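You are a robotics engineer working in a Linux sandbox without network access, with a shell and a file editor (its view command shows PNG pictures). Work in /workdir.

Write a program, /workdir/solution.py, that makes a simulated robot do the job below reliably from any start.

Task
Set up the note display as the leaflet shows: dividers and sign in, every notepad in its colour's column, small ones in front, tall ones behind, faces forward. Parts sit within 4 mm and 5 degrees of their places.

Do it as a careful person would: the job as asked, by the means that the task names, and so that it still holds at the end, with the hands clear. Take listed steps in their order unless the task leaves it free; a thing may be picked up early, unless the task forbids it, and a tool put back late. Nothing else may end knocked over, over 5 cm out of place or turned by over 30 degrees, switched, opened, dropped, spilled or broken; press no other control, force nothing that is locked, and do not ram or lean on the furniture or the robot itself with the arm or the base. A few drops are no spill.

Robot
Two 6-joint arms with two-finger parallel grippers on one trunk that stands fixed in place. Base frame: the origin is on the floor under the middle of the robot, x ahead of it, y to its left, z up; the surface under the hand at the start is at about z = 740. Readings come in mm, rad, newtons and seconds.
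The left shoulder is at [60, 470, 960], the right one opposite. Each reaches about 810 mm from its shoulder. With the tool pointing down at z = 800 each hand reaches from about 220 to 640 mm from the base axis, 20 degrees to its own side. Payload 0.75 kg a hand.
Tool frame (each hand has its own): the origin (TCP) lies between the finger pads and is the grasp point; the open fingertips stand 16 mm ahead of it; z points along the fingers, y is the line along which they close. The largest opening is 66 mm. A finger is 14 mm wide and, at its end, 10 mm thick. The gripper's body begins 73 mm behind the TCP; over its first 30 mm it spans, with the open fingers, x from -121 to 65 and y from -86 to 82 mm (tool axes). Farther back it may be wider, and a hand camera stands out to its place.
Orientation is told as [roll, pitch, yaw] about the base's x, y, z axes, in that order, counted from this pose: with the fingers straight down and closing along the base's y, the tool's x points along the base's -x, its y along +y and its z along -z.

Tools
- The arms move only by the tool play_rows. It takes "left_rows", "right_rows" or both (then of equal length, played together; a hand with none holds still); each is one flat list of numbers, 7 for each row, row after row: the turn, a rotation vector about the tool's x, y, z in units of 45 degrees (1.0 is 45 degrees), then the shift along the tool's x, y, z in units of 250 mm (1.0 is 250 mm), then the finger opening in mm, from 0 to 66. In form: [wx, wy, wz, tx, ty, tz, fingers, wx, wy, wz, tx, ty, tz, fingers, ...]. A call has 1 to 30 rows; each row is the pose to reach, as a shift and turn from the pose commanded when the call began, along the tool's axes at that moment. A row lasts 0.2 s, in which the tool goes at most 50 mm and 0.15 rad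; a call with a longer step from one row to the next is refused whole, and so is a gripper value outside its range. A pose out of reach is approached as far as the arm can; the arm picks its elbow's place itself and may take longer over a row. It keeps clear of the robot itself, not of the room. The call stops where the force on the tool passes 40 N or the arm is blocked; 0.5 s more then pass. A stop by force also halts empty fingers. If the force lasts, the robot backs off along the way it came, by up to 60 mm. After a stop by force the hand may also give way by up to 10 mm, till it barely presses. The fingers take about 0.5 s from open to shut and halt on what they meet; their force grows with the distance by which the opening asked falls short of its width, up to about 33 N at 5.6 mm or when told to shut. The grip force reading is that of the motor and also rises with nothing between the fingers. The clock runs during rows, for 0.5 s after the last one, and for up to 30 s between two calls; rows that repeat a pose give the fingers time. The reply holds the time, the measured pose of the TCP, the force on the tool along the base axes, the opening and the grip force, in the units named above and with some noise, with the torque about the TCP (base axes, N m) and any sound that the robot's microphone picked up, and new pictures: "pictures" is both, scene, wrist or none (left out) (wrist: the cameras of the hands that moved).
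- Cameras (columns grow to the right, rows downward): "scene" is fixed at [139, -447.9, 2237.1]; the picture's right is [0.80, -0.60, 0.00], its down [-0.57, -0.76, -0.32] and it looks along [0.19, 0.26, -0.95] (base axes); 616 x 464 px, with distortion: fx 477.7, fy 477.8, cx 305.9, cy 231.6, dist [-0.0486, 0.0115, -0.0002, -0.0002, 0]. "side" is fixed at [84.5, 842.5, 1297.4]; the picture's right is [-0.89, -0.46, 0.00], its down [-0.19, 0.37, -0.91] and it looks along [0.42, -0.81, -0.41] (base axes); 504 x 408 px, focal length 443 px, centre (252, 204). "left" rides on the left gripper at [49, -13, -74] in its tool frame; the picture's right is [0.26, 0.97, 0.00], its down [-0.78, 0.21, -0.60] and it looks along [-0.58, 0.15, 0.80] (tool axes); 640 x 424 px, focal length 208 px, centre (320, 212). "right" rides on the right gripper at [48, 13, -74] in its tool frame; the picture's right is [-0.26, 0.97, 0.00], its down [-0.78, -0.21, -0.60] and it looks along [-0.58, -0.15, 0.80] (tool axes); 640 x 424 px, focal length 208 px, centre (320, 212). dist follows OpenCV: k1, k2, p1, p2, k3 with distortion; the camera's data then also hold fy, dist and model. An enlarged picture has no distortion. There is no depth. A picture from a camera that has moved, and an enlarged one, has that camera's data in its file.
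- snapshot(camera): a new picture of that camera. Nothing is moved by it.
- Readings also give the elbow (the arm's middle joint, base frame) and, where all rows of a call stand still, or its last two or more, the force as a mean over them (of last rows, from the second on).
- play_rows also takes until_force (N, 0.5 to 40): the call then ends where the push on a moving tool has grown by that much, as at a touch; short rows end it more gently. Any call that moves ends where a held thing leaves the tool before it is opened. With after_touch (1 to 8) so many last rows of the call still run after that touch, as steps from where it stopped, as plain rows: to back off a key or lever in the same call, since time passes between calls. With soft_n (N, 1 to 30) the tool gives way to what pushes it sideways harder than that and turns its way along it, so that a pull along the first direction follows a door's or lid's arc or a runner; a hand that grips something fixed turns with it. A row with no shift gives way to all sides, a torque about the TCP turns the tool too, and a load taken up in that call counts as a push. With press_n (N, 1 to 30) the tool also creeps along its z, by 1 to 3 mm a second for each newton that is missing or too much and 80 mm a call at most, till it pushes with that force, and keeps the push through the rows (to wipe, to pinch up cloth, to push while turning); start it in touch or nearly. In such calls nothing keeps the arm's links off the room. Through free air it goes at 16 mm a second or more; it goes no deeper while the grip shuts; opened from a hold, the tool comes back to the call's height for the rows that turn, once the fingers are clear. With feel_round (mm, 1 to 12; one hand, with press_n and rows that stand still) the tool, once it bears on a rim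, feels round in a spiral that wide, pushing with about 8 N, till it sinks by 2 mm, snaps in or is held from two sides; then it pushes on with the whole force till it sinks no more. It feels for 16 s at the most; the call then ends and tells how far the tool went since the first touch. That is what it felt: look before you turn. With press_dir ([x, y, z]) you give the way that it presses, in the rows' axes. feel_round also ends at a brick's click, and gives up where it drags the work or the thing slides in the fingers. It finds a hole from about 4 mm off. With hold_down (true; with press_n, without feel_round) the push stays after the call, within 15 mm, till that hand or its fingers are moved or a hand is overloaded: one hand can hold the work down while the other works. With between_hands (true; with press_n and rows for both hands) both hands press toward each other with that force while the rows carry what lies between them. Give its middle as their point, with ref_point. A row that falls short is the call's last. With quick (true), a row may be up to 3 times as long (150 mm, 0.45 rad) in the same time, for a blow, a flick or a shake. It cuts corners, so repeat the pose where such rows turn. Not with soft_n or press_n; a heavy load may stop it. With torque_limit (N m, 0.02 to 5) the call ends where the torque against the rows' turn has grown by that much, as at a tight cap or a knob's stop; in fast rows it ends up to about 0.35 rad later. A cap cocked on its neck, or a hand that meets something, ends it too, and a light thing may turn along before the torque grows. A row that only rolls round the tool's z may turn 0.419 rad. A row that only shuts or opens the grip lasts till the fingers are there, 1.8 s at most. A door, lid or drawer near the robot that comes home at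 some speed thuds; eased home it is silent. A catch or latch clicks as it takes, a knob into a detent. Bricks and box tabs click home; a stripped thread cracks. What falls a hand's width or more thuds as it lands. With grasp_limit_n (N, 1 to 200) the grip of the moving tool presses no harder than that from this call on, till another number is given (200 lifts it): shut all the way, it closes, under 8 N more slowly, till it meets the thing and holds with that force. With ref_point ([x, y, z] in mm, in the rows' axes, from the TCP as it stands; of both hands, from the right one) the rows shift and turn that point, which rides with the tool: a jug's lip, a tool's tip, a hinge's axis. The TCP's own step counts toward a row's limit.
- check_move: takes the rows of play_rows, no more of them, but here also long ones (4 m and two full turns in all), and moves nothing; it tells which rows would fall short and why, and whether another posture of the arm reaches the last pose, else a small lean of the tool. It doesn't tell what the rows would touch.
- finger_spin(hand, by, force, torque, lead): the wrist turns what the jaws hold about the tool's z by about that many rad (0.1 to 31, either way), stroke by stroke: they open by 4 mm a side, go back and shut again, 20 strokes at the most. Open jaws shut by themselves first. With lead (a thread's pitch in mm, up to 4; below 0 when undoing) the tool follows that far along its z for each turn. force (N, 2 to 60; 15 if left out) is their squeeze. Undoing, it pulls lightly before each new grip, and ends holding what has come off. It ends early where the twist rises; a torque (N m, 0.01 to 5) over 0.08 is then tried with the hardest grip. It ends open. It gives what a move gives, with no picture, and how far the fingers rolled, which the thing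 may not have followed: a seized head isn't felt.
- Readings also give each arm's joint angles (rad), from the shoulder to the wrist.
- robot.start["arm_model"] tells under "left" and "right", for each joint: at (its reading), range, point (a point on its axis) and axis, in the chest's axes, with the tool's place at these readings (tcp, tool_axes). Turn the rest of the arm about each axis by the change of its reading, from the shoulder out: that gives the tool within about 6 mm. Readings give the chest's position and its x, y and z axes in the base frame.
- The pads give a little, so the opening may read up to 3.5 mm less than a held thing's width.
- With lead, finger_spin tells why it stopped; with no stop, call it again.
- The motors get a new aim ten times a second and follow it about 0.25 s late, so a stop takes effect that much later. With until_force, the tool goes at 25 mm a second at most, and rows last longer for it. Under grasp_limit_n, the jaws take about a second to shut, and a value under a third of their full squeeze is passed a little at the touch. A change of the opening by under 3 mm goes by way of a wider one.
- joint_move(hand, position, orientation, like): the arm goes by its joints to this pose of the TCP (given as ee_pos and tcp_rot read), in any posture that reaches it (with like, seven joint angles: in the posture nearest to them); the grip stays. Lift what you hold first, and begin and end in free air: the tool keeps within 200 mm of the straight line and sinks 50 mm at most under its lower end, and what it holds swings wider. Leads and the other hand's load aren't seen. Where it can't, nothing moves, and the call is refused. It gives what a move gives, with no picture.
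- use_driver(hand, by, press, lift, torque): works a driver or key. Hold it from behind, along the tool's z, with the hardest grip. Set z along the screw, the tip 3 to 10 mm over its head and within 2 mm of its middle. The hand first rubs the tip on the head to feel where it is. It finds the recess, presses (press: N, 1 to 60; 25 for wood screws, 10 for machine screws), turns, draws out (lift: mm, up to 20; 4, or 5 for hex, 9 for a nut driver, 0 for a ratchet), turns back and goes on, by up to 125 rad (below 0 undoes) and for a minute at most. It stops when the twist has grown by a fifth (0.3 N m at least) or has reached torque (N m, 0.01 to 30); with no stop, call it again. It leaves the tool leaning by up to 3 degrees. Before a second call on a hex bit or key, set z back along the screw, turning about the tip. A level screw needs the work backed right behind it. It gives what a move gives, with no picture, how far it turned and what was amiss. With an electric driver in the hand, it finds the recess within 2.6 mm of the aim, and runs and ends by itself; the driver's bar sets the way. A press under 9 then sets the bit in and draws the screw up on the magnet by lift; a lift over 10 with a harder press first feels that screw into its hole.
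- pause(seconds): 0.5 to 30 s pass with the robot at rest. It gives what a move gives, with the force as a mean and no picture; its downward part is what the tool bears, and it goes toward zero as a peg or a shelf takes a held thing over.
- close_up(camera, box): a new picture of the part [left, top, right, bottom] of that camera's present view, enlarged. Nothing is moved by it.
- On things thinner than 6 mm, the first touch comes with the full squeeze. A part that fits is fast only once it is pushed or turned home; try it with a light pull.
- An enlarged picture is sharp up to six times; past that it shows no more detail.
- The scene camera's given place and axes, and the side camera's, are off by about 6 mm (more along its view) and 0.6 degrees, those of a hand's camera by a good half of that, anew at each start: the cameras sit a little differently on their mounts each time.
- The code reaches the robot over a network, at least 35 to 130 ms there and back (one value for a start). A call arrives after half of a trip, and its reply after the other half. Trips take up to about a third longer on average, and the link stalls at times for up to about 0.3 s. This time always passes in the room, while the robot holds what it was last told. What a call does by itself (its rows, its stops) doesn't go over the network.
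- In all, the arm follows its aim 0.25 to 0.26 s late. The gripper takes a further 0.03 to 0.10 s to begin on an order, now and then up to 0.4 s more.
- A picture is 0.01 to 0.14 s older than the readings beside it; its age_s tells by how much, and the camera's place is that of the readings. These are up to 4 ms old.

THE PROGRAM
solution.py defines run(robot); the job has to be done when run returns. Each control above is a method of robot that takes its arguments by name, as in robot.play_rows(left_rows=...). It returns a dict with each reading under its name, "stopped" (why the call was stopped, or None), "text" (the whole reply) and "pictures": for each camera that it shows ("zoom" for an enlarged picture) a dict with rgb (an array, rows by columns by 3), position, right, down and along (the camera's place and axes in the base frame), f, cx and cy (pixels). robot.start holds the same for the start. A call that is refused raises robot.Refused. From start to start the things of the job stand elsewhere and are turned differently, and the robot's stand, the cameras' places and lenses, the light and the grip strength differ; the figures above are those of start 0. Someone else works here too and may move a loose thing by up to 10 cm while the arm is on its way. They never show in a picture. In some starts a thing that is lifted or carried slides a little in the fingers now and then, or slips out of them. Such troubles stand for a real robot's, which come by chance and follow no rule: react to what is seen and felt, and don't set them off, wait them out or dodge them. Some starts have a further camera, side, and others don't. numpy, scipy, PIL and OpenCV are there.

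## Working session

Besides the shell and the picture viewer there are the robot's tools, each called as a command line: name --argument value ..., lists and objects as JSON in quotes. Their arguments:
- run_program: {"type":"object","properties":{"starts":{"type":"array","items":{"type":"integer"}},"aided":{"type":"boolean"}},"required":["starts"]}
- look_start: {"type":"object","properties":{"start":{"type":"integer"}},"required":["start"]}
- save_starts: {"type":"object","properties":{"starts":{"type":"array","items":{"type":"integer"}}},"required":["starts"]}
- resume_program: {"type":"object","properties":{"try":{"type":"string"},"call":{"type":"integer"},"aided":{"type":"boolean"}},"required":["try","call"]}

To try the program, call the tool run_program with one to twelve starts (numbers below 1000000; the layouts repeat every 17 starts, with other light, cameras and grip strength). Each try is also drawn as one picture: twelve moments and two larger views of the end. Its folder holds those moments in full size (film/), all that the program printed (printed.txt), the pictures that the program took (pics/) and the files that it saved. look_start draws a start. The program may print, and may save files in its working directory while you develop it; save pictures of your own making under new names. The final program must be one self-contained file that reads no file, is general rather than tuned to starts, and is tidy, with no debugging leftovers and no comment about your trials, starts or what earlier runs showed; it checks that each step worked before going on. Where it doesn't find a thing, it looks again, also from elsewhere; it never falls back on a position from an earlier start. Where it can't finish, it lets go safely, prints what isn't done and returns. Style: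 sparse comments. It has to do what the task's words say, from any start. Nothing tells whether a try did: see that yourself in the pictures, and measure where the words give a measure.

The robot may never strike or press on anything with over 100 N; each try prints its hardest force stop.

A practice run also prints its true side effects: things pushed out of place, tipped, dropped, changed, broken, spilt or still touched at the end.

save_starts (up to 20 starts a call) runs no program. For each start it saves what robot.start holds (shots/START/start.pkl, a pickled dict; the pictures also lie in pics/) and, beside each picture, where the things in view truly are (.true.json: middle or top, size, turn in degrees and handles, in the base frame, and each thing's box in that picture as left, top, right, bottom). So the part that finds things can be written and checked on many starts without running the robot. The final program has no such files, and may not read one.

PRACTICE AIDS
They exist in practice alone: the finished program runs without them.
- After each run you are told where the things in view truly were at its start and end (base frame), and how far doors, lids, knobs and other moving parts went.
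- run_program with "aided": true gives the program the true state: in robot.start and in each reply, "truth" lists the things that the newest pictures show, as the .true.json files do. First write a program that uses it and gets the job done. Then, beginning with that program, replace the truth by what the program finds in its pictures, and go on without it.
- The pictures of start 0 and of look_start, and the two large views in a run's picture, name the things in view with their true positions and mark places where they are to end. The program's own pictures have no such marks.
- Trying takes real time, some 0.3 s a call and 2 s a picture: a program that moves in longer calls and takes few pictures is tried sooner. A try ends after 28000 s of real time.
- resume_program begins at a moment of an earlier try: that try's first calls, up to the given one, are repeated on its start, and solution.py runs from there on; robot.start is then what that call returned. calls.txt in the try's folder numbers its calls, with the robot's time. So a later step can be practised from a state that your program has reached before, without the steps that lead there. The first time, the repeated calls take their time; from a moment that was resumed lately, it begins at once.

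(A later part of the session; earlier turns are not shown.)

```bash
cd /workdir; cat src/a_geom.py src/b_model.py src/c_vision.py
```

```text
"""Sets up the note display: dividers, tall, square and small notepads, then the sign.

Lengths are in mm. Every thing is a set of convex solids; their edges are fitted to the pictures, which
gives the true place of a hand, of what it holds and of the slot that this goes into.
"""
import itertools

import cv2
import numpy as np
from scipy.linalg import block_diag, cho_factor, cho_solve
from scipy.spatial import ConvexHull
from scipy.spatial.transform import Rotation

# ---------------------------------------------------------------- poses

DEG = np.pi / 180
UP = np.array([0., 0., 1.])
norm = np.linalg.norm


def rot(v):
    return cv2.Rodrigues(np.asarray(v, float))[0]


def rotvec(R):
    return Rotation.from_matrix(R[:3, :3]).as_rotvec()


def pose(R=None, p=(0, 0, 0)):
    T = np.eye(4)
    if R is not None:
        T[:3, :3] = R
    T[:3, 3] = p
    return T


def shift(x=0, y=0, z=0):
    return pose(None, (x, y, z))


def turn(x=0, y=0, z=0):
    return pose(rot(np.array([x, y, z]) * DEG))


def inv(T):
    return pose(T[:3, :3].T, -T[:3, :3].T @ T[:3, 3])


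def twist(v):
    return pose(rot(v[:3]), v[3:])


def untwist(T):
    return np.r_[rotvec(T), T[:3, 3]]


def apply(T, points):
    return np.asarray(points, float) @ T[:3, :3].T + T[:3, 3]


def blend(A, B, s):
    return A @ twist(untwist(inv(A) @ B) * s)


def spread(degrees, mm, about=(0, 0, 0)):
    """The standard deviations of a pose as a matrix with one column for each way in which it is free."""
    s = np.r_[np.broadcast_to(degrees, 3) * DEG, np.broadcast_to(mm, 3)]
    L = np.eye(6)
    L[3:, :3] = np.cross(np.eye(3), about)
    return (L * s)[:, s > 0]


def raised(T, height):
    return shift(z=height) @ T


# ---------------------------------------------------------------- solids

class Solid:
    def __init__(self, points, stuff, drawn=True):
        self.points, self.stuff, self.drawn = np.array(points, float), stuff, drawn
        planes = []
        for e in ConvexHull(self.points).equations:
            if not any(np.abs(e - p).max() < 1e-4 for p in planes):
                planes.append(e)
        self.planes = np.array(planes)
        on = np.abs(self.points @ self.planes[:, :3].T + self.planes[:, 3]) < 1e-4
        self.edges = []
        for i, j in itertools.combinations(range(len(on)), 2):
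            both = self.planes[on[i] & on[j], :3]
            if len(both) >= 2 and both[0] @ both[1] < 0.995:
                self.edges.append((i, j, both[0], both[1]))


def box(x, y, z, stuff, drawn=True):
    return Solid(list(itertools.product(x, y, z)), stuff, drawn)


class Shape:
    """Solids, with points along their edges."""

    def __init__(self, solids, step=1.5):
        self.solids = solids
        most = max(len(s.planes) for s in solids)
        self.planes = np.array([np.resize(s.planes, (most, 4)) for s in solids])
        rows = []
        for k, s in enumerate(solids):
            for i, j, a, b in s.edges:
                d = s.points[j] - s.points[i]
                n = max(2, int(norm(d) / step))
                for t in (np.arange(n) + .5) / n:
                    rows.append(np.r_[s.points[i] + t * d, d / n, a, b, k, i, j, t])
        rows = np.array(rows)
        self.at, self.step, self.side_a, self.side_b = np.split(rows[:, :12], 4, axis=1)
        self.owner = rows[:, 12].astype(int)
        self.source = rows[:, 13:]
        self.drawn = np.array([s.drawn for s in solids])[self.owner]
        corners = np.vstack([s.points for s in solids])
        self.lo, self.hi = corners.min(0), corners.max(0)
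        self.probes = np.vstack([corners, self.at[::4]])


class Node:
    """A frame, fixed to its parent, that may carry a shape."""

    def __init__(self, T, parent=None, shape=None):
        self.T, self.parent, self.shape = T, parent, shape
        self.colour = None

    def world(self):
        return self.T if self.parent is None else self.parent.world() @ self.T

    def under(self, other):
        return self is other or (self.parent is not None and self.parent.under(other))

    def attach(self, parent):
        T = self.world()
        self.parent, self.T = parent, T if parent is None else inv(parent.world()) @ T



def clearance(these, those, far=25.):
    """The least distance between two sets of bodies, up to far."""
    least = far
    for a, b in itertools.product(these, those):
        M = inv(b.world()) @ a.world()
        for one, other, T in ((a.shape, b.shape, M), (b.shape, a.shape, inv(M))):
            middle, half = apply(T, (one.lo + one.hi) / 2), np.abs(T[:3, :3]) @ (one.hi - one.lo) / 2 + far
            if (middle - half > other.hi).any() or (middle + half < other.lo).any():
                break
            p = apply(T, one.probes)
            p = p[((p > other.lo - far) & (p < other.hi + far)).all(1)]
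            if len(p):
                least = min(least, (np.tensordot(p, other.planes[..., :3], (1, 2)) + other.planes[..., 3]).max(2).min())
    return least


# ---------------------------------------------------------------- the things
# A part's frame: origin in the middle of its lower edge, x through it (its face looks along -x), z up.

TABLE = 740.
PITCH = 88.1
ROWS = {'tall': (29.8, 50.), 'square': (-10.2, 30.), 'small': (-50.2, 10.)}
HEIGHTS = {'tall': (101.5, 132.3), 'square': (76.6, 100.7), 'small': (51.8, 75.7)}
# The heights above its place at which a part's lower edge meets the first and the last rim on its way down.
MOUTHS = {'tall': (70, 19), 'square': (70, 19), 'small': (60, 19.3), 'divider': (83.4, 21.5), 'sign': (22, 22)}
COLOURS = ('yellow', 'blue', 'green', 'pink')


def display_shape():
    inner, outer = 173.2, 179.4
    solids = [box((-76, -69.7), (-outer, outer), (0, 31.7), 'case'), box((68, 74.3), (-outer, outer), (0, 172.1), 'case'),
              box((-69.7, 68), (-inner, inner), (0, 10.2), 'floor'), box((79.9, 85), (-106.8, 106.8), (144.2, 172.1), 'case'),
              box((-76.3, -76), (-inner, inner), (5, 28.7), 'label', False)]
    wall = ((-69.7, 0), (-69.7, 39.5), (20.4, 91.4), (68, 107), (68, 0))
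    for k in (-1, 1):
        solids.append(Solid([(x, k * y, z) for x, z in wall for y in (inner, outer)], 'case'))
        solids.append(box((74.3, 79.9), (k * 101, k * 106.8), (144.2, 172.1), 'case'))
    for c in range(4):
        y = (inner - c * PITCH, inner - c * PITCH - 82.1)
        for x, h in (((-69.7, -56.8), 29.3), ((-43.7, -16.8), 49.1), ((-3.7, 23.2), 69), ((36.3, 68), 93.6)):
            solids.append(box(x, y, (10.2, h), 'case'))
        solids += [box((-16.8, -3.7), y, (10.2, 29.8), 'floor'), box((23.2, 36.3), y, (10.2, 49.9), 'floor')]
    return Shape(solids)


def pad_shape(kind):
    block, top = HEIGHTS[kind]
    x = 4.9 if kind == 'tall' else 2.3
    return Shape([box((-4.7, 4.4), (-38, 38), (1, block), 'paper'),
                  box((x - .2, x + .2), (-39.7, 39.7), (block + (2.4 if kind == 'tall' else .7), top), 'white')])


def finger_shape(k):
    blade = [(x, k * y, 16) for x in (-5, 5) for y in (-.1, 1.7)] + [(x, k * y, -36) for x in (-23, 16) for y in (5, 27)]
    root = [(x, k * y, z) for z, xs, ys in ((-34, (-25, 20), (3.5, 26)), (-45, (-31, 27), (4, 29)), (-74, (-31, 28), (6, 29)))
            for x in xs for y in ys]
    return Shape([Solid(blade, 'finger'), Solid(root, 'mask', False)])


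SHAPES = {kind: pad_shape(kind) for kind in ROWS}
SHAPES.update({
    'display': display_shape(),
    'divider': Shape([Solid([(x, y, z) for x in (-2.4, 2.4) for y, z in
                             ((-68.2, 0), (-68.2, 45.1), (11.1, 104.1), (67.6, 116.7), (67.6, 0))], 'white')]),
    'sign': Shape([box((-2, 2), (-99.6, 99.6), (0, 84.2), 'white'), box((-2.1, -2), (-99.6, 99.6), (0, 84.2), 'print', False)]),
    'pad rack': Shape([box((-117.9, 121.9), (-47.9, 47.9), (0, 23.3), 'rack')]
                      + [box((x - 7.1, x + 8.5), (-41.7, 41.7), (22.3, 23.35), 'hole') for x in range(-100, 101, 40)]),
    'divider rack': Shape([box((-42.9, 42.9), (-76, 79), (0, 21), 'rack')]),
    'sign rack': Shape([box((-24.9, 24.9), (-109.9, 109.9), (0, 19.3), 'rack')]),
})

# The table top, the wall and the leaflet, in the display's frame.
ROOM = [Shape([solid], 40.) for solid in (
    box((-225, 450), (-540, 900), (-30, 0), 'mask'), box((-600, 450), (-600, -545), (0, 700), 'mask'),
    Solid([(x, y, z) for x, z in ((130, 0), (280, 330), (320, 0)) for y in (170, 740)], 'mask'))]


def hand_shape(side):
    """The gripper's body in the tool frame: rail, motor, wrist, the large block with its bracket and the camera."""
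    return Shape([box(x, y, z, 'mask', False) for x, y, z in (
        ((-22, 17), (-77, 77), (-99, -74)), ((-39, 28), (-40, 40), (-130, -92)), ((-35, 35), (-32, 32), (-225, -130)),
        ((-122, -69), (-27, 27), (-135, -85)), ((-69, -39), (-22, 22), (-125, -92)),
        ((37, 63), (side * 13 - 10, side * 13 + 10), (-87, -61)))])

# ---------------------------------------------------------------- pictures

PAINT = {
    'wood': (150, 115, 75), 'rack': (105, 72, 38), 'case': (105, 113, 125), 'floor': (42, 40, 38),
    'hole': (40, 27, 15), 'white': (205, 203, 198), 'finger': (35, 35, 35), 'print': (60, 32, 26),
    'yellow': (190, 180, 75), 'blue': (115, 170, 195), 'green': (145, 190, 125), 'pink': (215, 125, 130),
}
CHROMA = np.eye(3) - 1 / 3


class View:
    """A picture and the frame of the camera that took it."""

    def __init__(self, picture, camera):
        self.camera, self.f = camera, float(picture['f'])
        self.centre = np.array([picture['cx'], picture['cy']]) - .5
        rgb = np.ascontiguousarray(picture['rgb'][:, :, :3])
        if picture.get('dist') is not None:
            K = np.array([[self.f, 0, self.centre[0]], [0, self.f, self.centre[1]], [0, 0, 1]])
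            rgb = cv2.undistort(rgb, K, np.array(picture['dist'], float))
        self.size = np.array(rgb.shape[1::-1])
        self.image = cv2.GaussianBlur(rgb.astype(np.float32), (0, 0), .7)
        self._gaps = None

    def project(self, local):
        return local[..., :2] / np.maximum(local[..., 2:], 1e-3) * self.f + self.centre

    def pixel(self, points):
        return self.project(apply(inv(self.camera.world()), points))

    def rays(self, px):
        return np.c_[(px - self.centre) / self.f, np.ones(len(px))] @ self.camera.world()[:3, :3].T

    def inside(self, px, margin=3):
        return ((px > margin) & (px < self.size - 1 - margin)).all(-1)

    def colours(self, px):
        grid = px.reshape(len(px), -1, 2).astype(np.float32)
        got = cv2.remap(self.image, grid[..., 0], grid[..., 1], cv2.INTER_LINEAR, borderMode=cv2.BORDER_REPLICATE)
        return got.reshape(px.shape[:-1] + (3,))

    def gaps(self):
        """For 16 directions of rising brightness, and 8 without sign, the distance to the next such edge."""
        if self._gaps is None:
            soft = np.log(cv2.GaussianBlur(self.image, (0, 0), .7) + 15)
            gx, gy = (cv2.Sobel(soft, cv2.CV_32F, *d) / 8 for d in ((1, 0), (0, 1)))
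            best = (gx ** 2 + gy ** 2).argmax(2)[..., None]
            dx, dy = (np.take_along_axis(g, best, 2)[..., 0] for g in (gx, gy))
            sign = np.where(dx * gx.sum(2) + dy * gy.sum(2) < 0, -1, 1)
            dx, dy = dx * sign, dy * sign
            edge = cv2.Canny((dx * 4000).astype(np.int16), (dy * 4000).astype(np.int16), 50, 100, L2gradient=True) > 0
            angle = np.arctan2(dy, dx)
            maps = [cv2.distanceTransform((~(edge & (np.cos(angle - k * np.pi / 8) > .945))).astype(np.uint8),
                                          cv2.DIST_L2, 3) for k in range(16)]
            maps += [np.minimum(maps[k], maps[k + 8]) for k in range(8)]
            self._gaps = np.pad(np.minimum(np.array(maps) * 4, 255).astype(np.uint8), ((0, 0), (1, 1), (1, 1)),
                                constant_values=255)
        return self._gaps


def close_view(robot, name, wide, points, least=.2):
    """An enlarged picture of the part of a view that holds these points."""
    px = wide.pixel(points)
    lo, hi = np.clip(px.min(0), 0, wide.size), np.clip(px.max(0), 0, wide.size)
    half = wide.size * np.clip(((hi - lo) / wide.size).max(), least, 1) / 2
    middle = np.clip((lo + hi) / 2, half, wide.size - half)
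    reply = robot.close_up(camera=name, box=np.round(np.r_[middle - half, middle + half]).astype(int).tolist())
    return View(reply['pictures']['zoom'], wide.camera)


def cast(origin, rays, bodies):
    """Where rays first meet the bodies: distance in ray lengths, body, solid and the face's normal."""
    n = len(rays)
    depth, body, solid, normal = np.full(n, np.inf), np.full(n, -1), np.zeros(n, int), np.tile(UP, (n, 1))
    for b, node in enumerate(bodies):
        W, shape = node.world(), node.shape
        o, d = apply(inv(W), origin), rays @ W[:3, :3] + 1e-12
        t0, t1 = (shape.lo - o) / d, (shape.hi - o) / d
        near = np.flatnonzero(np.maximum(np.minimum(t0, t1).max(1), 0) <= np.maximum(t0, t1).min(1))
        if not len(near):
            continue
        planes = shape.planes
        slope = (d[near] @ planes[..., :3].reshape(-1, 3).T).reshape((len(near),) + planes.shape[:2]) + 1e-12
        t = -(planes[..., :3] @ o + planes[..., 3]) / slope
        entering = np.where(slope < 0, t, -np.inf)
        enter = entering.max(2)
        enter[(enter > np.where(slope > 0, t, np.inf).min(2)) | (enter < 0)] = np.inf
        k = enter.argmin(1)
        rows = np.arange(len(near))
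        closer = enter[rows, k] < depth[near]
        rows, k, hit = rows[closer], k[closer], near[closer]
        depth[hit], body[hit], solid[hit] = enter[rows, k], b, k
        normal[hit] = planes[k, entering[rows, k].argmax(1), :3] @ W[:3, :3].T
    return depth, body, solid, normal


def stuff_at(bodies, body, solid):
    names = [None if b < 0 else bodies[b].shape.solids[s].stuff for b, s in zip(body, solid)]
    return np.array([str(bodies[b].colour if n == 'paper' else n) for b, n in zip(body, names)], dtype='U8')


class Marks:
    """The points on the bodies' edges that a view should show, and the change of colour expected across each."""

    def __init__(self, view, bodies, spacing=5., only=None):
        self.view, self.bodies = view, bodies
        C = view.camera.world()
        eye, found = C[:3, 3], []
        for b, node in enumerate(bodies):
            if only is not None and node not in only:
                continue
            s, M = node.shape, inv(C) @ node.world()
            local, ray = apply(M, s.at), s.at - inv(M)[:3, 3]
            px = view.project(local)
            length = norm(view.project(local + s.step @ M[:3, :3].T) - px, axis=1)
            ok = (s.drawn & (local[:, 2] > 15) & view.inside(px, 6) & (length * local[:, 2] > .25 * view.f)
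                  & (np.minimum((ray * s.side_a).sum(1), (ray * s.side_b).sum(1)) < 0))
            i = np.flatnonzero(ok)
            i = i[np.diff(np.floor(np.cumsum(np.r_[spacing / 2, length[i]]) / spacing)) > 0]
            found.append(np.c_[np.full(len(i), b), i, s.at[i], s.step[i]])
        found = np.vstack(found)
        self.body, self.index = found[:, 0].astype(int), found[:, 1].astype(int)
        self.at, self.step = found[:, 2:5], found[:, 5:]
        self.update()
        rays = view.rays(self.px)
        self.keep((cast(eye, rays, bodies)[0] - self.depth) * norm(rays, axis=1) > -.6)
        sides = []
        for s in (-1.5, 1.5):
            rays = view.rays(self.px + s * self.normal)
            depth, body, solid, normal = cast(eye, rays, bodies)
            stuff = stuff_at(bodies, body, solid)
            ground = eye + rays * ((TABLE - eye[2]) / np.minimum(rays[:, 2], -1e-6))[:, None]
            stuff[(body < 0) & (norm(ground - self.world, axis=1) < 110)] = 'wood'
            paint = np.log(np.array([PAINT.get(n, (np.nan,) * 3) for n in stuff]).reshape(-1, 3))
            sides.append((stuff, normal, paint + .3 * (np.clip(normal[:, 2:], -.5, 1) - 1), depth))
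        (sa, na, pa, da), (sb, nb, pb, db) = sides
        own = np.array([bodies[b].shape.solids[bodies[b].shape.owner[i]].stuff for b, i in zip(self.body, self.index)])
        flat = (sa == sb) & ((na * nb).sum(1) > .9)
        hidden = (sa == 'mask') | (sb == 'mask') | (((sa == 'finger') | (sb == 'finger')) & (own != 'finger'))
        self.change = np.nan_to_num(pb - pa)
        self.change[(sa == sb) & (np.abs(na[:, 2] - nb[:, 2]) < .5)] = 0
        self.change[sa == 'finger'], self.change[sb == 'finger'] = 1, -1
        self.keep(~hidden & ~(flat & (np.abs(np.minimum(da, 1e5) - np.minimum(db, 1e5)) < 8))
                  & ~((sa == 'finger') & (sb == 'finger')))

    def keep(self, which):
        for name in ('body', 'index', 'at', 'step', 'world', 'depth', 'px', 'normal', 'change'):
            if hasattr(self, name):
                setattr(self, name, getattr(self, name)[which])

    def update(self):
        W = np.array([node.world() for node in self.bodies])[self.body]
        self.world = np.einsum('nij,nj->ni', W[:, :3, :3], self.at) + W[:, :3, 3]
        local = apply(inv(self.view.camera.world()), self.world)
        self.depth, self.px = local[:, 2], self.view.project(local)
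        along = self.view.pixel(self.world + .1 * np.einsum('nij,nj->ni', W[:, :3, :3], self.step)) - self.px
        self.normal = along[:, ::-1] * [-1, 1] / norm(along, axis=1, keepdims=True)

    def kinds(self):
        """Which of the view's maps of gaps each point belongs to."""
        bright = self.change.mean(1)
        turned = np.arctan2(self.normal[:, 1], self.normal[:, 0]) + np.pi * (bright < 0)
        kind = np.round(turned / (np.pi / 8)).astype(int) % 16
        return np.where(np.abs(bright) > .25, kind, 16 + kind % 8)

    def motion(self, free):
        """How far each point moves in the picture for each free way of the frames."""
        view, columns = self.view, []
        C = view.camera.world()
        for node, L in free:
            W = node.world()
            sign = np.array([b.under(node) for b in self.bodies], float)[self.body] - view.camera.under(node)
            w, v = (W[:3, :3] @ L[:3]).T, (W[:3, :3] @ L[3:]).T
            columns.append((np.cross(w[None], (self.world - W[:3, 3])[:, None]) + v) * sign[:, None, None])
        d = np.concatenate(columns, 1) @ C[:3, :3]
        return (view.f * d[..., :2] - (self.px - view.centre)[:, None] * d[..., 2:]) / self.depth[:, None, None]

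    def edges(self, reach):
        """The edges that cross each point's normal: their offsets and how well they suit."""
        s = np.arange(-reach - 3, reach + 3.1, .5)
        line = self.px[:, None] + s[:, None] * self.normal[:, None]
        along = self.normal[:, None, ::-1] * [1, -1]
        strip = sum(self.view.colours(line + a * along) for a in (-2, -1, 0, 1, 2)) / 5
        slope = norm(strip[:, 2:] - strip[:, :-2], axis=2)
        a, b, c = slope[:, 2:-4], slope[:, 3:-3], slope[:, 4:-2]
        offset = s[4:-4] + .25 * np.clip((c - a) / np.maximum(2 * b - a - c, 1e-6), -1, 1)
        change = np.log((strip[:, 7:-1] + 10) / (strip[:, 1:-7] + 10))
        strength = b / (strip[:, 4:-4].mean(2) + 15)
        weight = np.where((b >= a) & (b > c) & (strength > .015), strength / (strength + .06), 0)
        scale = CHROMA + .6 / 3
        seen, meant = change @ scale, (self.change @ scale)[:, None]
        size = norm(meant, axis=2)
        agree = (seen * meant).sum(2) / (norm(seen, axis=2) * size + 1e-9)
        weight *= np.where(size > .05, np.clip(.55 + .7 * agree, .05, 1), .7) * self.view.inside(line[:, 4:-4], 2)
        best = np.argsort(-weight, 1)[:, :5]
        return np.take_along_axis(offset, best, 1), np.take_along_axis(weight, best, 1)


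class Fit:
    """Moves free frames, each with its spread, till the bodies' edges lie on those of the views."""

    def __init__(self, views, bodies, free, only=None):
        self.views, self.bodies, self.free, self.only = views, bodies, free, only
        self.rest = [node.T.copy() for node, L in free]
        self.cuts = np.cumsum([0] + [L.shape[1] for node, L in free])
        self.d = np.zeros(self.cuts[-1])
        self.score, self.share, self.count = 0., {}, {}
        self.cov = np.eye(len(self.d))

    def set(self, d):
        self.d = d
        for (node, L), T, a, b in zip(self.free, self.rest, self.cuts, self.cuts[1:]):
            node.T = T @ twist(L @ d[a:b])

    def marks(self, spacing):
        found = [Marks(view, self.bodies, spacing, self.only) for view in self.views]
        return [m for m in found if len(m.px)]

    def guesses(self, count=4, tries=6000, spacing=9., width=1.3):
        """The best few values of the free frames by distance to edges of like direction, with their scores."""
        marks = self.marks(spacing)
        if not marks:
            return []
        rng = np.random.default_rng(0)
        parts = []
        for m in marks:
            m.keep(rng.permutation(len(m.px))[:350])
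            parts.append((m, m.motion(self.free), m.kinds()))
        J = np.concatenate([j for m, j, kind in parts])
        gain, axes = np.linalg.eigh(np.einsum('nki,nli->kl', J, J) / len(J))
        gain = np.sqrt(np.maximum(gain, 1e-9))

        def rate(D, radius):
            table = np.exp(-.5 * (np.arange(256) / 4 / radius) ** 2).astype(np.float32)
            total = 0
            for m, j, kind in parts:
                gaps = m.view.gaps()
                x, y = (np.clip(m.px[:, i] + 1.5 + (D - self.d) @ j[..., i].T, 0, m.view.size[i] + 1).astype(np.int32)
                        for i in (0, 1))
                total = total + table[gaps[kind, y, x]].sum(1)
            return total / len(J) - .002 * (D ** 2).sum(1)

        radius = np.clip(gain.max() / 5, 1.5, 5)
        D = self.d + rng.normal(size=(tries, len(gain))) * width * np.minimum(1, gain / radius) @ axes.T
        while True:
            order = np.argsort(-rate(D, radius))[:600]
            kept = []
            for d in D[order]:
                if all(norm((d - k) @ axes * gain) > 2.2 * radius for k in kept):
                    kept.append(d)
                    if len(kept) == 3 * count:
                        break
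            if radius < 1.3:
                kept = np.array(kept[:count])
                return list(zip(rate(kept, radius), kept))
            step = np.minimum(.7 * radius / gain, .6)
            D = np.vstack([k + np.vstack([0 * k, rng.normal(size=(200, len(gain))) * step @ axes.T]) for k in kept])
            radius *= .72

    def refine(self, reaches=(6, 3), spacing=5.):
        for reach in reaches:
            marks = self.marks(spacing)
            if not marks:
                self.score, self.share, self.count = 0., {}, {}
                return self
            J = np.concatenate([np.einsum('nki,ni->nk', m.motion(self.free), m.normal) for m in marks])
            offset, weight = (np.concatenate(a) for a in zip(*(m.edges(reach) for m in marks)))
            noise = np.concatenate([np.hypot(.6, .2 * m.view.f / m.depth) for m in marks])
            step = np.zeros(len(self.d))
            for wide in np.r_[np.linspace(reach * .45, 0, 7), 0, 0]:
                miss = offset - (J @ step)[:, None]
                sigma = np.hypot(noise, wide)
                like = weight * np.exp(-.5 * (miss / sigma[:, None]) ** 2)
                like /= like.sum(1, keepdims=True) + .12
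                w = 1 / (2.5 * sigma) ** 2
                H = J.T @ (J * (w * like.sum(1))[:, None]) + np.eye(len(step))
                step += np.linalg.solve(H, J.T @ (w * (like * miss).sum(1)) - self.d - step)
            self.set(self.d + step)
        body, hit = np.concatenate([m.body for m in marks]), like.sum(1)
        self.cov, self.score = np.linalg.inv(H), hit.mean()
        self.count = {self.bodies[b]: int((body == b).sum()) for b in set(body)}
        self.share = {self.bodies[b]: hit[body == b].mean() for b in set(body)}
        return self

    def search(self, count=3, **options):
        results = []
        for d in [self.d] + [d for rating, d in self.guesses(count, **options)]:
            self.set(d)
            self.refine((5, 3), 9.)
            results.append((self.score - .002 * self.d @ self.d, self.d))
        self.set(max(results, key=lambda r: r[0])[1])
        return self.refine((4, 3))

    def spread_of(self, node):
        k = [n for n, L in self.free].index(node)
        a, b = self.cuts[k:k + 2]
        return self.free[k][1] @ np.linalg.cholesky(self.cov[a:b, a:b])



def comb(view, root, bodies, xs, ys, yaws, step=4., count=5):
    """Looks over a patch of the table for a thing that stands on it, puts it there and gives the score."""
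    grid = np.array(list(itertools.product(np.arange(*xs, step), np.arange(*ys, step), [0])), np.float32)
    middle, C, found = grid.mean(0), view.camera.world(), []
    radius = .6 * step * view.f / norm(C[:3, 3] - middle - TABLE * UP)
    table = np.exp(-.5 * (np.arange(256) / 4 / radius) ** 2).astype(np.float32)
    offsets = ((grid - middle) @ C[:3, :3]).astype(np.float32)[:, None]
    for yaw in yaws:
        root.T = shift(middle[0], middle[1], TABLE) @ turn(z=yaw)
        m = Marks(view, bodies, 7.)
        if not len(m.px):
            continue
        m.keep(np.random.default_rng(0).permutation(len(m.px))[:220])
        px = view.project(apply(inv(C), m.world).astype(np.float32) + offsets)
        x, y = (np.clip(px[..., i] + 1.5, 0, view.size[i] + 1).astype(np.int32) for i in (0, 1))
        rating = table[view.gaps()[m.kinds(), y, x]].mean(1)
        found += [(rating[i], *grid[i, :2], yaw) for i in np.argsort(-rating)[:30]]
    kept, results = [], [(0., root.T)]
    for rating, x, y, yaw in sorted(found, reverse=True):
        if len(kept) < count and all(np.hypot(x - a, y - b) + 2 * abs(yaw - c) > 14 for a, b, c in kept):
            kept.append((x, y, yaw))
            root.T = shift(x, y, TABLE) @ turn(z=yaw)
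            results.append((Fit([view], bodies, [(root, spread((.5, .5, 3), 5))]).refine((5, 3, 3)).score, root.T))
    score, root.T = max(results, key=lambda r: r[0])
    return score
```

```bash
cd /workdir; cat src/d_kin.py src/e_arm.py
```

```text
# ---------------------------------------------------------------- the arms' joints

DOWN = np.diag([-1., 1., -1.])
JOINTS = [0, 1, 3, 4, 5, 6]
FRICTION = np.array([3, 0, 0, 3, 4, 4]) / 1000
SAG = np.array([0, 47, 23, 70, 0, 0]) / 1000
SCATTER = np.array([1.2, 2, 2, 1.5, 1.5, 1.5]) / 1000


def tool_pose(reading, hand):
    return pose(Rotation.from_euler('xyz', reading[hand + '_tcp_rot']).as_matrix() @ DOWN, reading[hand + '_ee_pos'])


def nearest_turn(M):
    u, _, v = np.linalg.svd(M)
    return u @ v


def camera_pose(picture):
    return pose(nearest_turn(np.array([picture[k] for k in ('right', 'down', 'along')]).T), picture['position'])


class Joints:
    def __init__(self, start, hand):
        model = start['arm_model'][hand]
        self.at, self.range, self.axis, point = (np.array(model[k], float)[JOINTS] for k in ('at', 'range', 'axis', 'point'))
        chest = pose(nearest_turn(np.array(start['chest axes']).T), start['chest position'])
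        self.point = apply(chest, point)
        self.axis = self.axis @ chest[:3, :3].T / norm(self.axis, axis=1, keepdims=True)
        self.tool = chest @ pose(nearest_turn(np.array(model['tool_axes']).T), model['tcp'])
        self.shoulder = self.point[1]
        self.wrist = apply(inv(self.tool), self.point[4])

    def forward(self, q):
        """The tool's pose, and its turn and shift (base axes) for each joint."""
        R, p, axes, points = np.eye(3), np.zeros(3), [], []
        for angle, axis, point in zip(q - self.at, self.axis, self.point):
            axes.append(R @ axis)
            points.append(R @ point + p)
            R = R @ rot(axis * angle)
            p = points[-1] - R @ point
        T, axes = pose(R, p) @ self.tool, np.array(axes)
        return T, np.c_[axes, np.cross(axes, T[:3, 3] - points)].T

    def solve(self, T, q):
        for _ in range(40):
            now, J = self.forward(q)
            miss = gap(now, T)
            if norm(miss * WEIGHTS) < .003:
                break
            J = J * WEIGHTS[:, None]
            step = np.linalg.solve(J.T @ J + 4 * np.eye(6), J.T @ (miss * WEIGHTS))
            q = q + step / max(1, np.abs(step).max() / .3)
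        return q

    def stretch(self, T):
        return norm(apply(T, self.wrist) - self.shoulder)


WEIGHTS = np.array([200, 200, 200, 1, 1, 1.])


def gap(A, B):
    """The turn and shift from one pose to another, in base axes."""
    return np.r_[rotvec(B[:3, :3] @ A[:3, :3].T), B[:3, 3] - A[:3, 3]]


def moved(T, by):
    return pose(rot(by[:3]) @ T[:3, :3], T[:3, 3] + by[3:])



class Regression:
    """A Gaussian process over an arm's postures: a linear part, and one that holds only near a posture."""

    def __init__(self, length, most):
        self.length, self.most, self.seen, self.factor = length, most, [], None

    def near(self, a, b):
        d = norm((a[:, None] - b) * [1, 1, 1, .5, .5, .3], axis=2) / self.length
        return (1 + d) * np.exp(-d)

    def add(self, q, linear, local, value, noise):
        self.seen.append((q, linear, local, value, noise))
        if len(self.seen) > self.most:
            Q = np.array([s[0] for s in self.seen])
            del self.seen[np.triu(self.near(Q, Q), 1)[:self.most // 2].sum(1).argmax()]
        qs, linear, local, values, noises = zip(*self.seen)
        self.Q, self.linear, self.local, self.n = np.array(qs), np.vstack(linear), np.vstack(local), len(value)
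        K = np.kron(self.near(self.Q, self.Q), np.ones((self.n, self.n))) * (self.local @ self.local.T)
        self.factor = cho_factor(K + self.linear @ self.linear.T + block_diag(*noises))
        self.weights = cho_solve(self.factor, np.concatenate(values))

    def link(self, q, linear, local):
        return linear @ self.linear.T + np.repeat(self.near(q[None], self.Q), self.n) * (local @ self.local.T)

    def mean(self, q, linear, local):
        return self.link(q, linear, local) @ self.weights if self.seen else np.zeros(len(linear))

    def doubt(self, q, linear, local):
        K = linear @ linear.T + local @ local.T
        if self.seen:
            link = self.link(q, linear, local)
            K = K - link @ cho_solve(self.factor, link.T)
        return K


class Arm:
    """One arm. It learns how far its true pose is from its readings, and how far each joint trails its command."""

    def __init__(self, robot, hand):
        self.robot, self.hand, self.side = robot, hand, 1 if hand == 'right' else -1
        self.joints = Joints(robot.start, hand)
        self.tool = Node(np.eye(4), None, hand_shape(self.side))
        self.fingers = [Node(np.eye(4), self.tool, finger_shape(k)) for k in (-1, 1)]
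        self.bodies = [self.tool] + self.fingers
        self.camera = Node(inv(tool_pose(robot.start, hand)) @ camera_pose(robot.start['pictures'][hand]), self.tool)
        self.error = Regression(.25, 70)
        self.lags = [Regression(.2, 40) for _ in range(6)]
        self.grip, self.held, self.command, self.way, self.stopped = 66., None, None, np.ones(6), None
        self.update(robot.start)

    def update(self, reply):
        self.read, self.q = tool_pose(reply, self.hand), np.array(reply[self.hand + '_joint angles'])[JOINTS]
        self.opening, self.force = reply[self.hand + '_opening'], np.array(reply[self.hand + '_ft_force'])
        self.tool.T = moved(self.read, self.error.mean(*self.error_terms(self.q)))
        self.spread_fingers(self.opening)

    def spread_fingers(self, opening):
        for k, finger in zip((-1, 1), self.fingers):
            finger.T = shift(y=k * opening / 2)

    def error_terms(self, q):
        T, J = self.joints.forward(q)
        base = np.eye(6)
        base[3:, :3] = np.cross(T[:3, 3] - [450, 0, TABLE], np.eye(3))
        own = np.kron(np.eye(2), T[:3, :3])
        return (q, np.c_[J * .035, base * np.repeat([.008, 8], 3), own * np.repeat([.01, 2.5], 3)],
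                np.c_[J * .002, np.diag(np.repeat([.007, 1.5], 3))])

    def doubt(self):
        """The spread of the tool's true pose, in its own axes."""
        own = np.kron(np.eye(2), self.tool.T[:3, :3])
        K = own.T @ self.error.doubt(*self.error_terms(self.q)) @ own
        return np.linalg.cholesky(2 * K + np.diag(np.repeat([.006, 1.], 3)) ** 2)

    def learn(self, L):
        """Takes the tool's present pose, with this spread, as seen."""
        L = np.kron(np.eye(2), self.tool.T[:3, :3]) @ L
        self.error.add(*self.error_terms(self.q), gap(self.read, self.tool.T), L @ L.T + np.diag(np.repeat([.001, .15], 3)) ** 2)

    def lag_terms(self, q, way):
        T, J = self.joints.forward(q)
        load = (J[5] + np.cross(J[:3].T, T[:3, :3] @ self.joints.wrist * .7)[:, 2]) / 500
        usual = -way * FRICTION - SAG * load * np.where(way * load > 0, 1, [1, .07, -.2, 1, 1, 1])
        return usual, [(q, np.array([[1, w, g, w * g]]) * s, np.array([[1, w]]) * .6 * s)
                       for w, g, s in zip(way, load, [.001, .004, .003, .002, .002, .002])]

    def lag(self, q, way):
        usual, terms = self.lag_terms(q, way)
        return usual + [r.mean(*t)[0] for r, t in zip(self.lags, terms)]

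    def lag_now(self):
        return np.linalg.solve(self.joints.forward(self.q)[1], gap(self.command, self.read))

    def posture(self, T, q=None):
        """The joint angles at which the tool truly has this pose."""
        q = self.joints.solve(T, self.q if q is None else q)
        for _ in range(2):
            q = self.joints.solve(moved(T, -self.error.mean(*self.error_terms(q))), q)
        return q

    def best_posture(self, T):
        """The posture for this pose with the elbow up and the wrist bent down, or None if it is out of reach."""
        out = apply(T, self.joints.wrist) - self.joints.shoulder
        seeds = [np.array([self.side * np.arctan2(out[1], out[0]), .2, 1.3, 0, 1.1, roll]) for roll in (-2.4, -.8, .8, 2.4)]
        q = self.posture(T, min(seeds, key=lambda q: norm(gap(self.joints.forward(q)[0], T)[:3])))
        q[5] = (q[5] + np.pi) % (2 * np.pi) - np.pi
        inside = (q > self.joints.range[:, 0] + .12).all() and (q < self.joints.range[:, 1] - .12).all()
        return q if inside and q[4] > .2 and norm(gap(self.true_pose(q), T) * WEIGHTS) < 1 else None

    def ghost(self, T, opening):
        tool = Node(T, None, self.tool.shape)
        return [tool] + [Node(shift(y=k * opening / 2), tool, f.shape) for k, f in zip((-1, 1), self.fingers)]

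    def true_pose(self, q):
        return moved(self.joints.forward(q)[0], self.error.mean(*self.error_terms(q)))

    def jump(self, T):
        """Goes by the joints through free air; afterwards the command is known."""
        angles = Rotation.from_matrix(T[:3, :3] @ DOWN).as_euler('xyz')
        self.update(self.robot.joint_move(hand=self.hand, position=T[:3, 3].tolist(), orientation=angles.tolist()))
        self.command = T

    def commands(self, postures, free):
        """The poses to command so that the joints pass through these postures in spite of their friction."""
        here = self.joints.solve(self.read, self.q)
        lag, turned_at, last, out = self.lag_now(), here.copy(), here, []
        total = np.abs(np.diff([here] + list(postures), axis=0)).sum(0)
        for q in postures:
            going = free & (total > .001) & (np.abs(q - last) > 1e-5)
            way = np.where(going, np.sign(q - last), self.way)
            turned_at = np.where(way != self.way, last, turned_at)
            lag, last, self.way = np.where(going, self.lag(q, way), lag), q, way
            T, J = self.joints.forward(q)
            out.append(moved(T, -J @ lag))
        return out, going, turned_at

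    def play(self, poses, **options):
        path = []
        for T in poses:
            last = path[-1] if path else self.command
            step = untwist(inv(last) @ T)
            n = int(max(norm(step[:3]) / .14, norm(step[3:]) / 47)) + 1
            path += [blend(last, T, (i + 1) / n) for i in range(n)]
        while path:
            part, path = path[:30], path[30:]
            rows = [np.r_[untwist(inv(self.command) @ T) / np.repeat([np.pi / 4, 250], 3), self.grip] for T in part]
            reply = self.robot.play_rows(**{self.hand + '_rows': np.ravel(rows).tolist()}, **options)
            self.command, self.stopped = part[-1], reply['stopped']
            self.update(reply)
            if self.stopped:
                print('STOPPED', self.hand, reply['stopped'], reply['text'][:300])  # dev
                self.command = self.read
                return False
        return True

    def follow(self, postures, touching=False, free=True):
        poses, going, turned_at = self.commands(postures, free)
        if not self.play(poses):
            return False
        MOVES.append((self.hand, touching, self.q, turned_at, postures[-1], self.joints.solve(self.read, self.q), going, self.way, self.lag_now(), self.lag_terms(self.q, self.way)[0], len(postures)))  # dev
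        if not touching:
            now = self.joints.solve(self.read, self.q)
            usual, terms = self.lag_terms(self.q, self.way)
            for j, miss in enumerate(self.lag_now() - usual):
                went, asked = ((q - turned_at)[j] * self.way[j] for q in (now, postures[-1]))
                if went > .002 or (asked > .002 and going[j]):
                    stuck = 0 if went > .002 else .002 * self.way[j]
                    self.lags[j].add(*terms[j], [miss - stuck], np.eye(1) * (1.2 * SCATTER[j]) ** 2)
        return True

    def line(self, *goals, step=20., touching=False):
        """Takes the tool along straight lines through these true poses."""
        postures, last, q = [], self.tool.T, self.q
        for T in goals:
            d = untwist(inv(last) @ T)
            n = int(max(norm(d[:3]) * 300, norm(d[3:])) / step) + 1
            for i in range(n):
                q = self.posture(blend(last, T, (i + 1) / n), q)
                postures.append(q)
            last = T
        return self.follow(postures, touching)

    def swing(self, *stops, step=30.):
        """The postures that take the joints evenly through these."""
        stops = np.array((self.q,) + stops)
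        places = [self.joints.forward(q)[0] for q in stops]
        lengths = [max(norm(d[:3]) * 300, norm(d[3:]), 1) for d in map(gap, places, places[1:])]
        along = np.cumsum([0] + list(np.maximum(lengths, np.abs(np.diff(stops, axis=0)).max(1) * 300)))
        s = np.linspace(0, 1, int(along[-1] / step) + 4)[1:]
        s = along[-1] * (.5 * s + .5 * s * s * (3 - 2 * s))
        return np.array([np.interp(s, along, angles) for angles in stops.T]).T

    def measure(self, T, point, within, degrees):
        """The way to this pose and the joints' effect on it, at a point of the tool and in units of the tolerance."""
        W = np.eye(6)
        W[3:, :3] = np.cross(self.tool.T[:3, :3] @ point, np.eye(3))
        W /= np.r_[np.broadcast_to(degrees, 3) * DEG, within][:, None]
        return W @ gap(self.tool.T, T), W @ self.joints.forward(self.q)[1]

    def nudge(self, T, point=(0, 0, 0), within=(1, 1, 1), degrees=1., touching=False):
        """A short move by those joints that help more than their friction harms."""
        miss, J = self.measure(T, point, within, degrees)
        options = []
        for used in list(itertools.product((0, 1), repeat=6))[1:]:
            dq = np.linalg.lstsq(J * used, miss, rcond=None)[0]
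            scatter = used * np.where(np.sign(dq) == self.way, SCATTER, 1.6 * SCATTER)
            options.append((norm(J @ dq - miss) ** 2 + norm(J * scatter) ** 2, tuple(dq), used))
        cost, dq, used = min(options)
        s = np.linspace(0, 1, int(norm(gap(self.tool.T, T)[3:]) / 5) + 2)[1:, None]
        return self.follow(self.joints.solve(self.read, self.q) + s * dq, touching, np.array(used, bool))

    def settle(self, T, point=(0, 0, 0), within=(1, 1, 1), degrees=1., tries=4, touching=False):
        """Corrects the pose till that point of the tool is within so many mm (base axes); gives the miss in these units."""
        for k in range(tries + 1):
            miss = np.abs(self.measure(T, point, within, degrees)[0]).max()
            if miss < 1 or k == tries:
                trace('  settled', k, self.measure(T, point, (1, 1, 1), 1)[0])  # dev
                return miss
            if not self.nudge(T, point, within, degrees, touching):
                return np.inf

    def squeeze(self, opening, **options):
        self.grip = float(opening)
        return self.play([self.command] * 2, **options)

    def view(self, points=None):
        """A picture of the hand's camera; with points, a close one of them."""
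        if points is None:
            reply = self.robot.snapshot(camera=self.hand)
            self.wide = View(reply['pictures'][self.hand], self.camera)
            return self.wide
        return close_view(self.robot, self.hand, self.wide, points)
```

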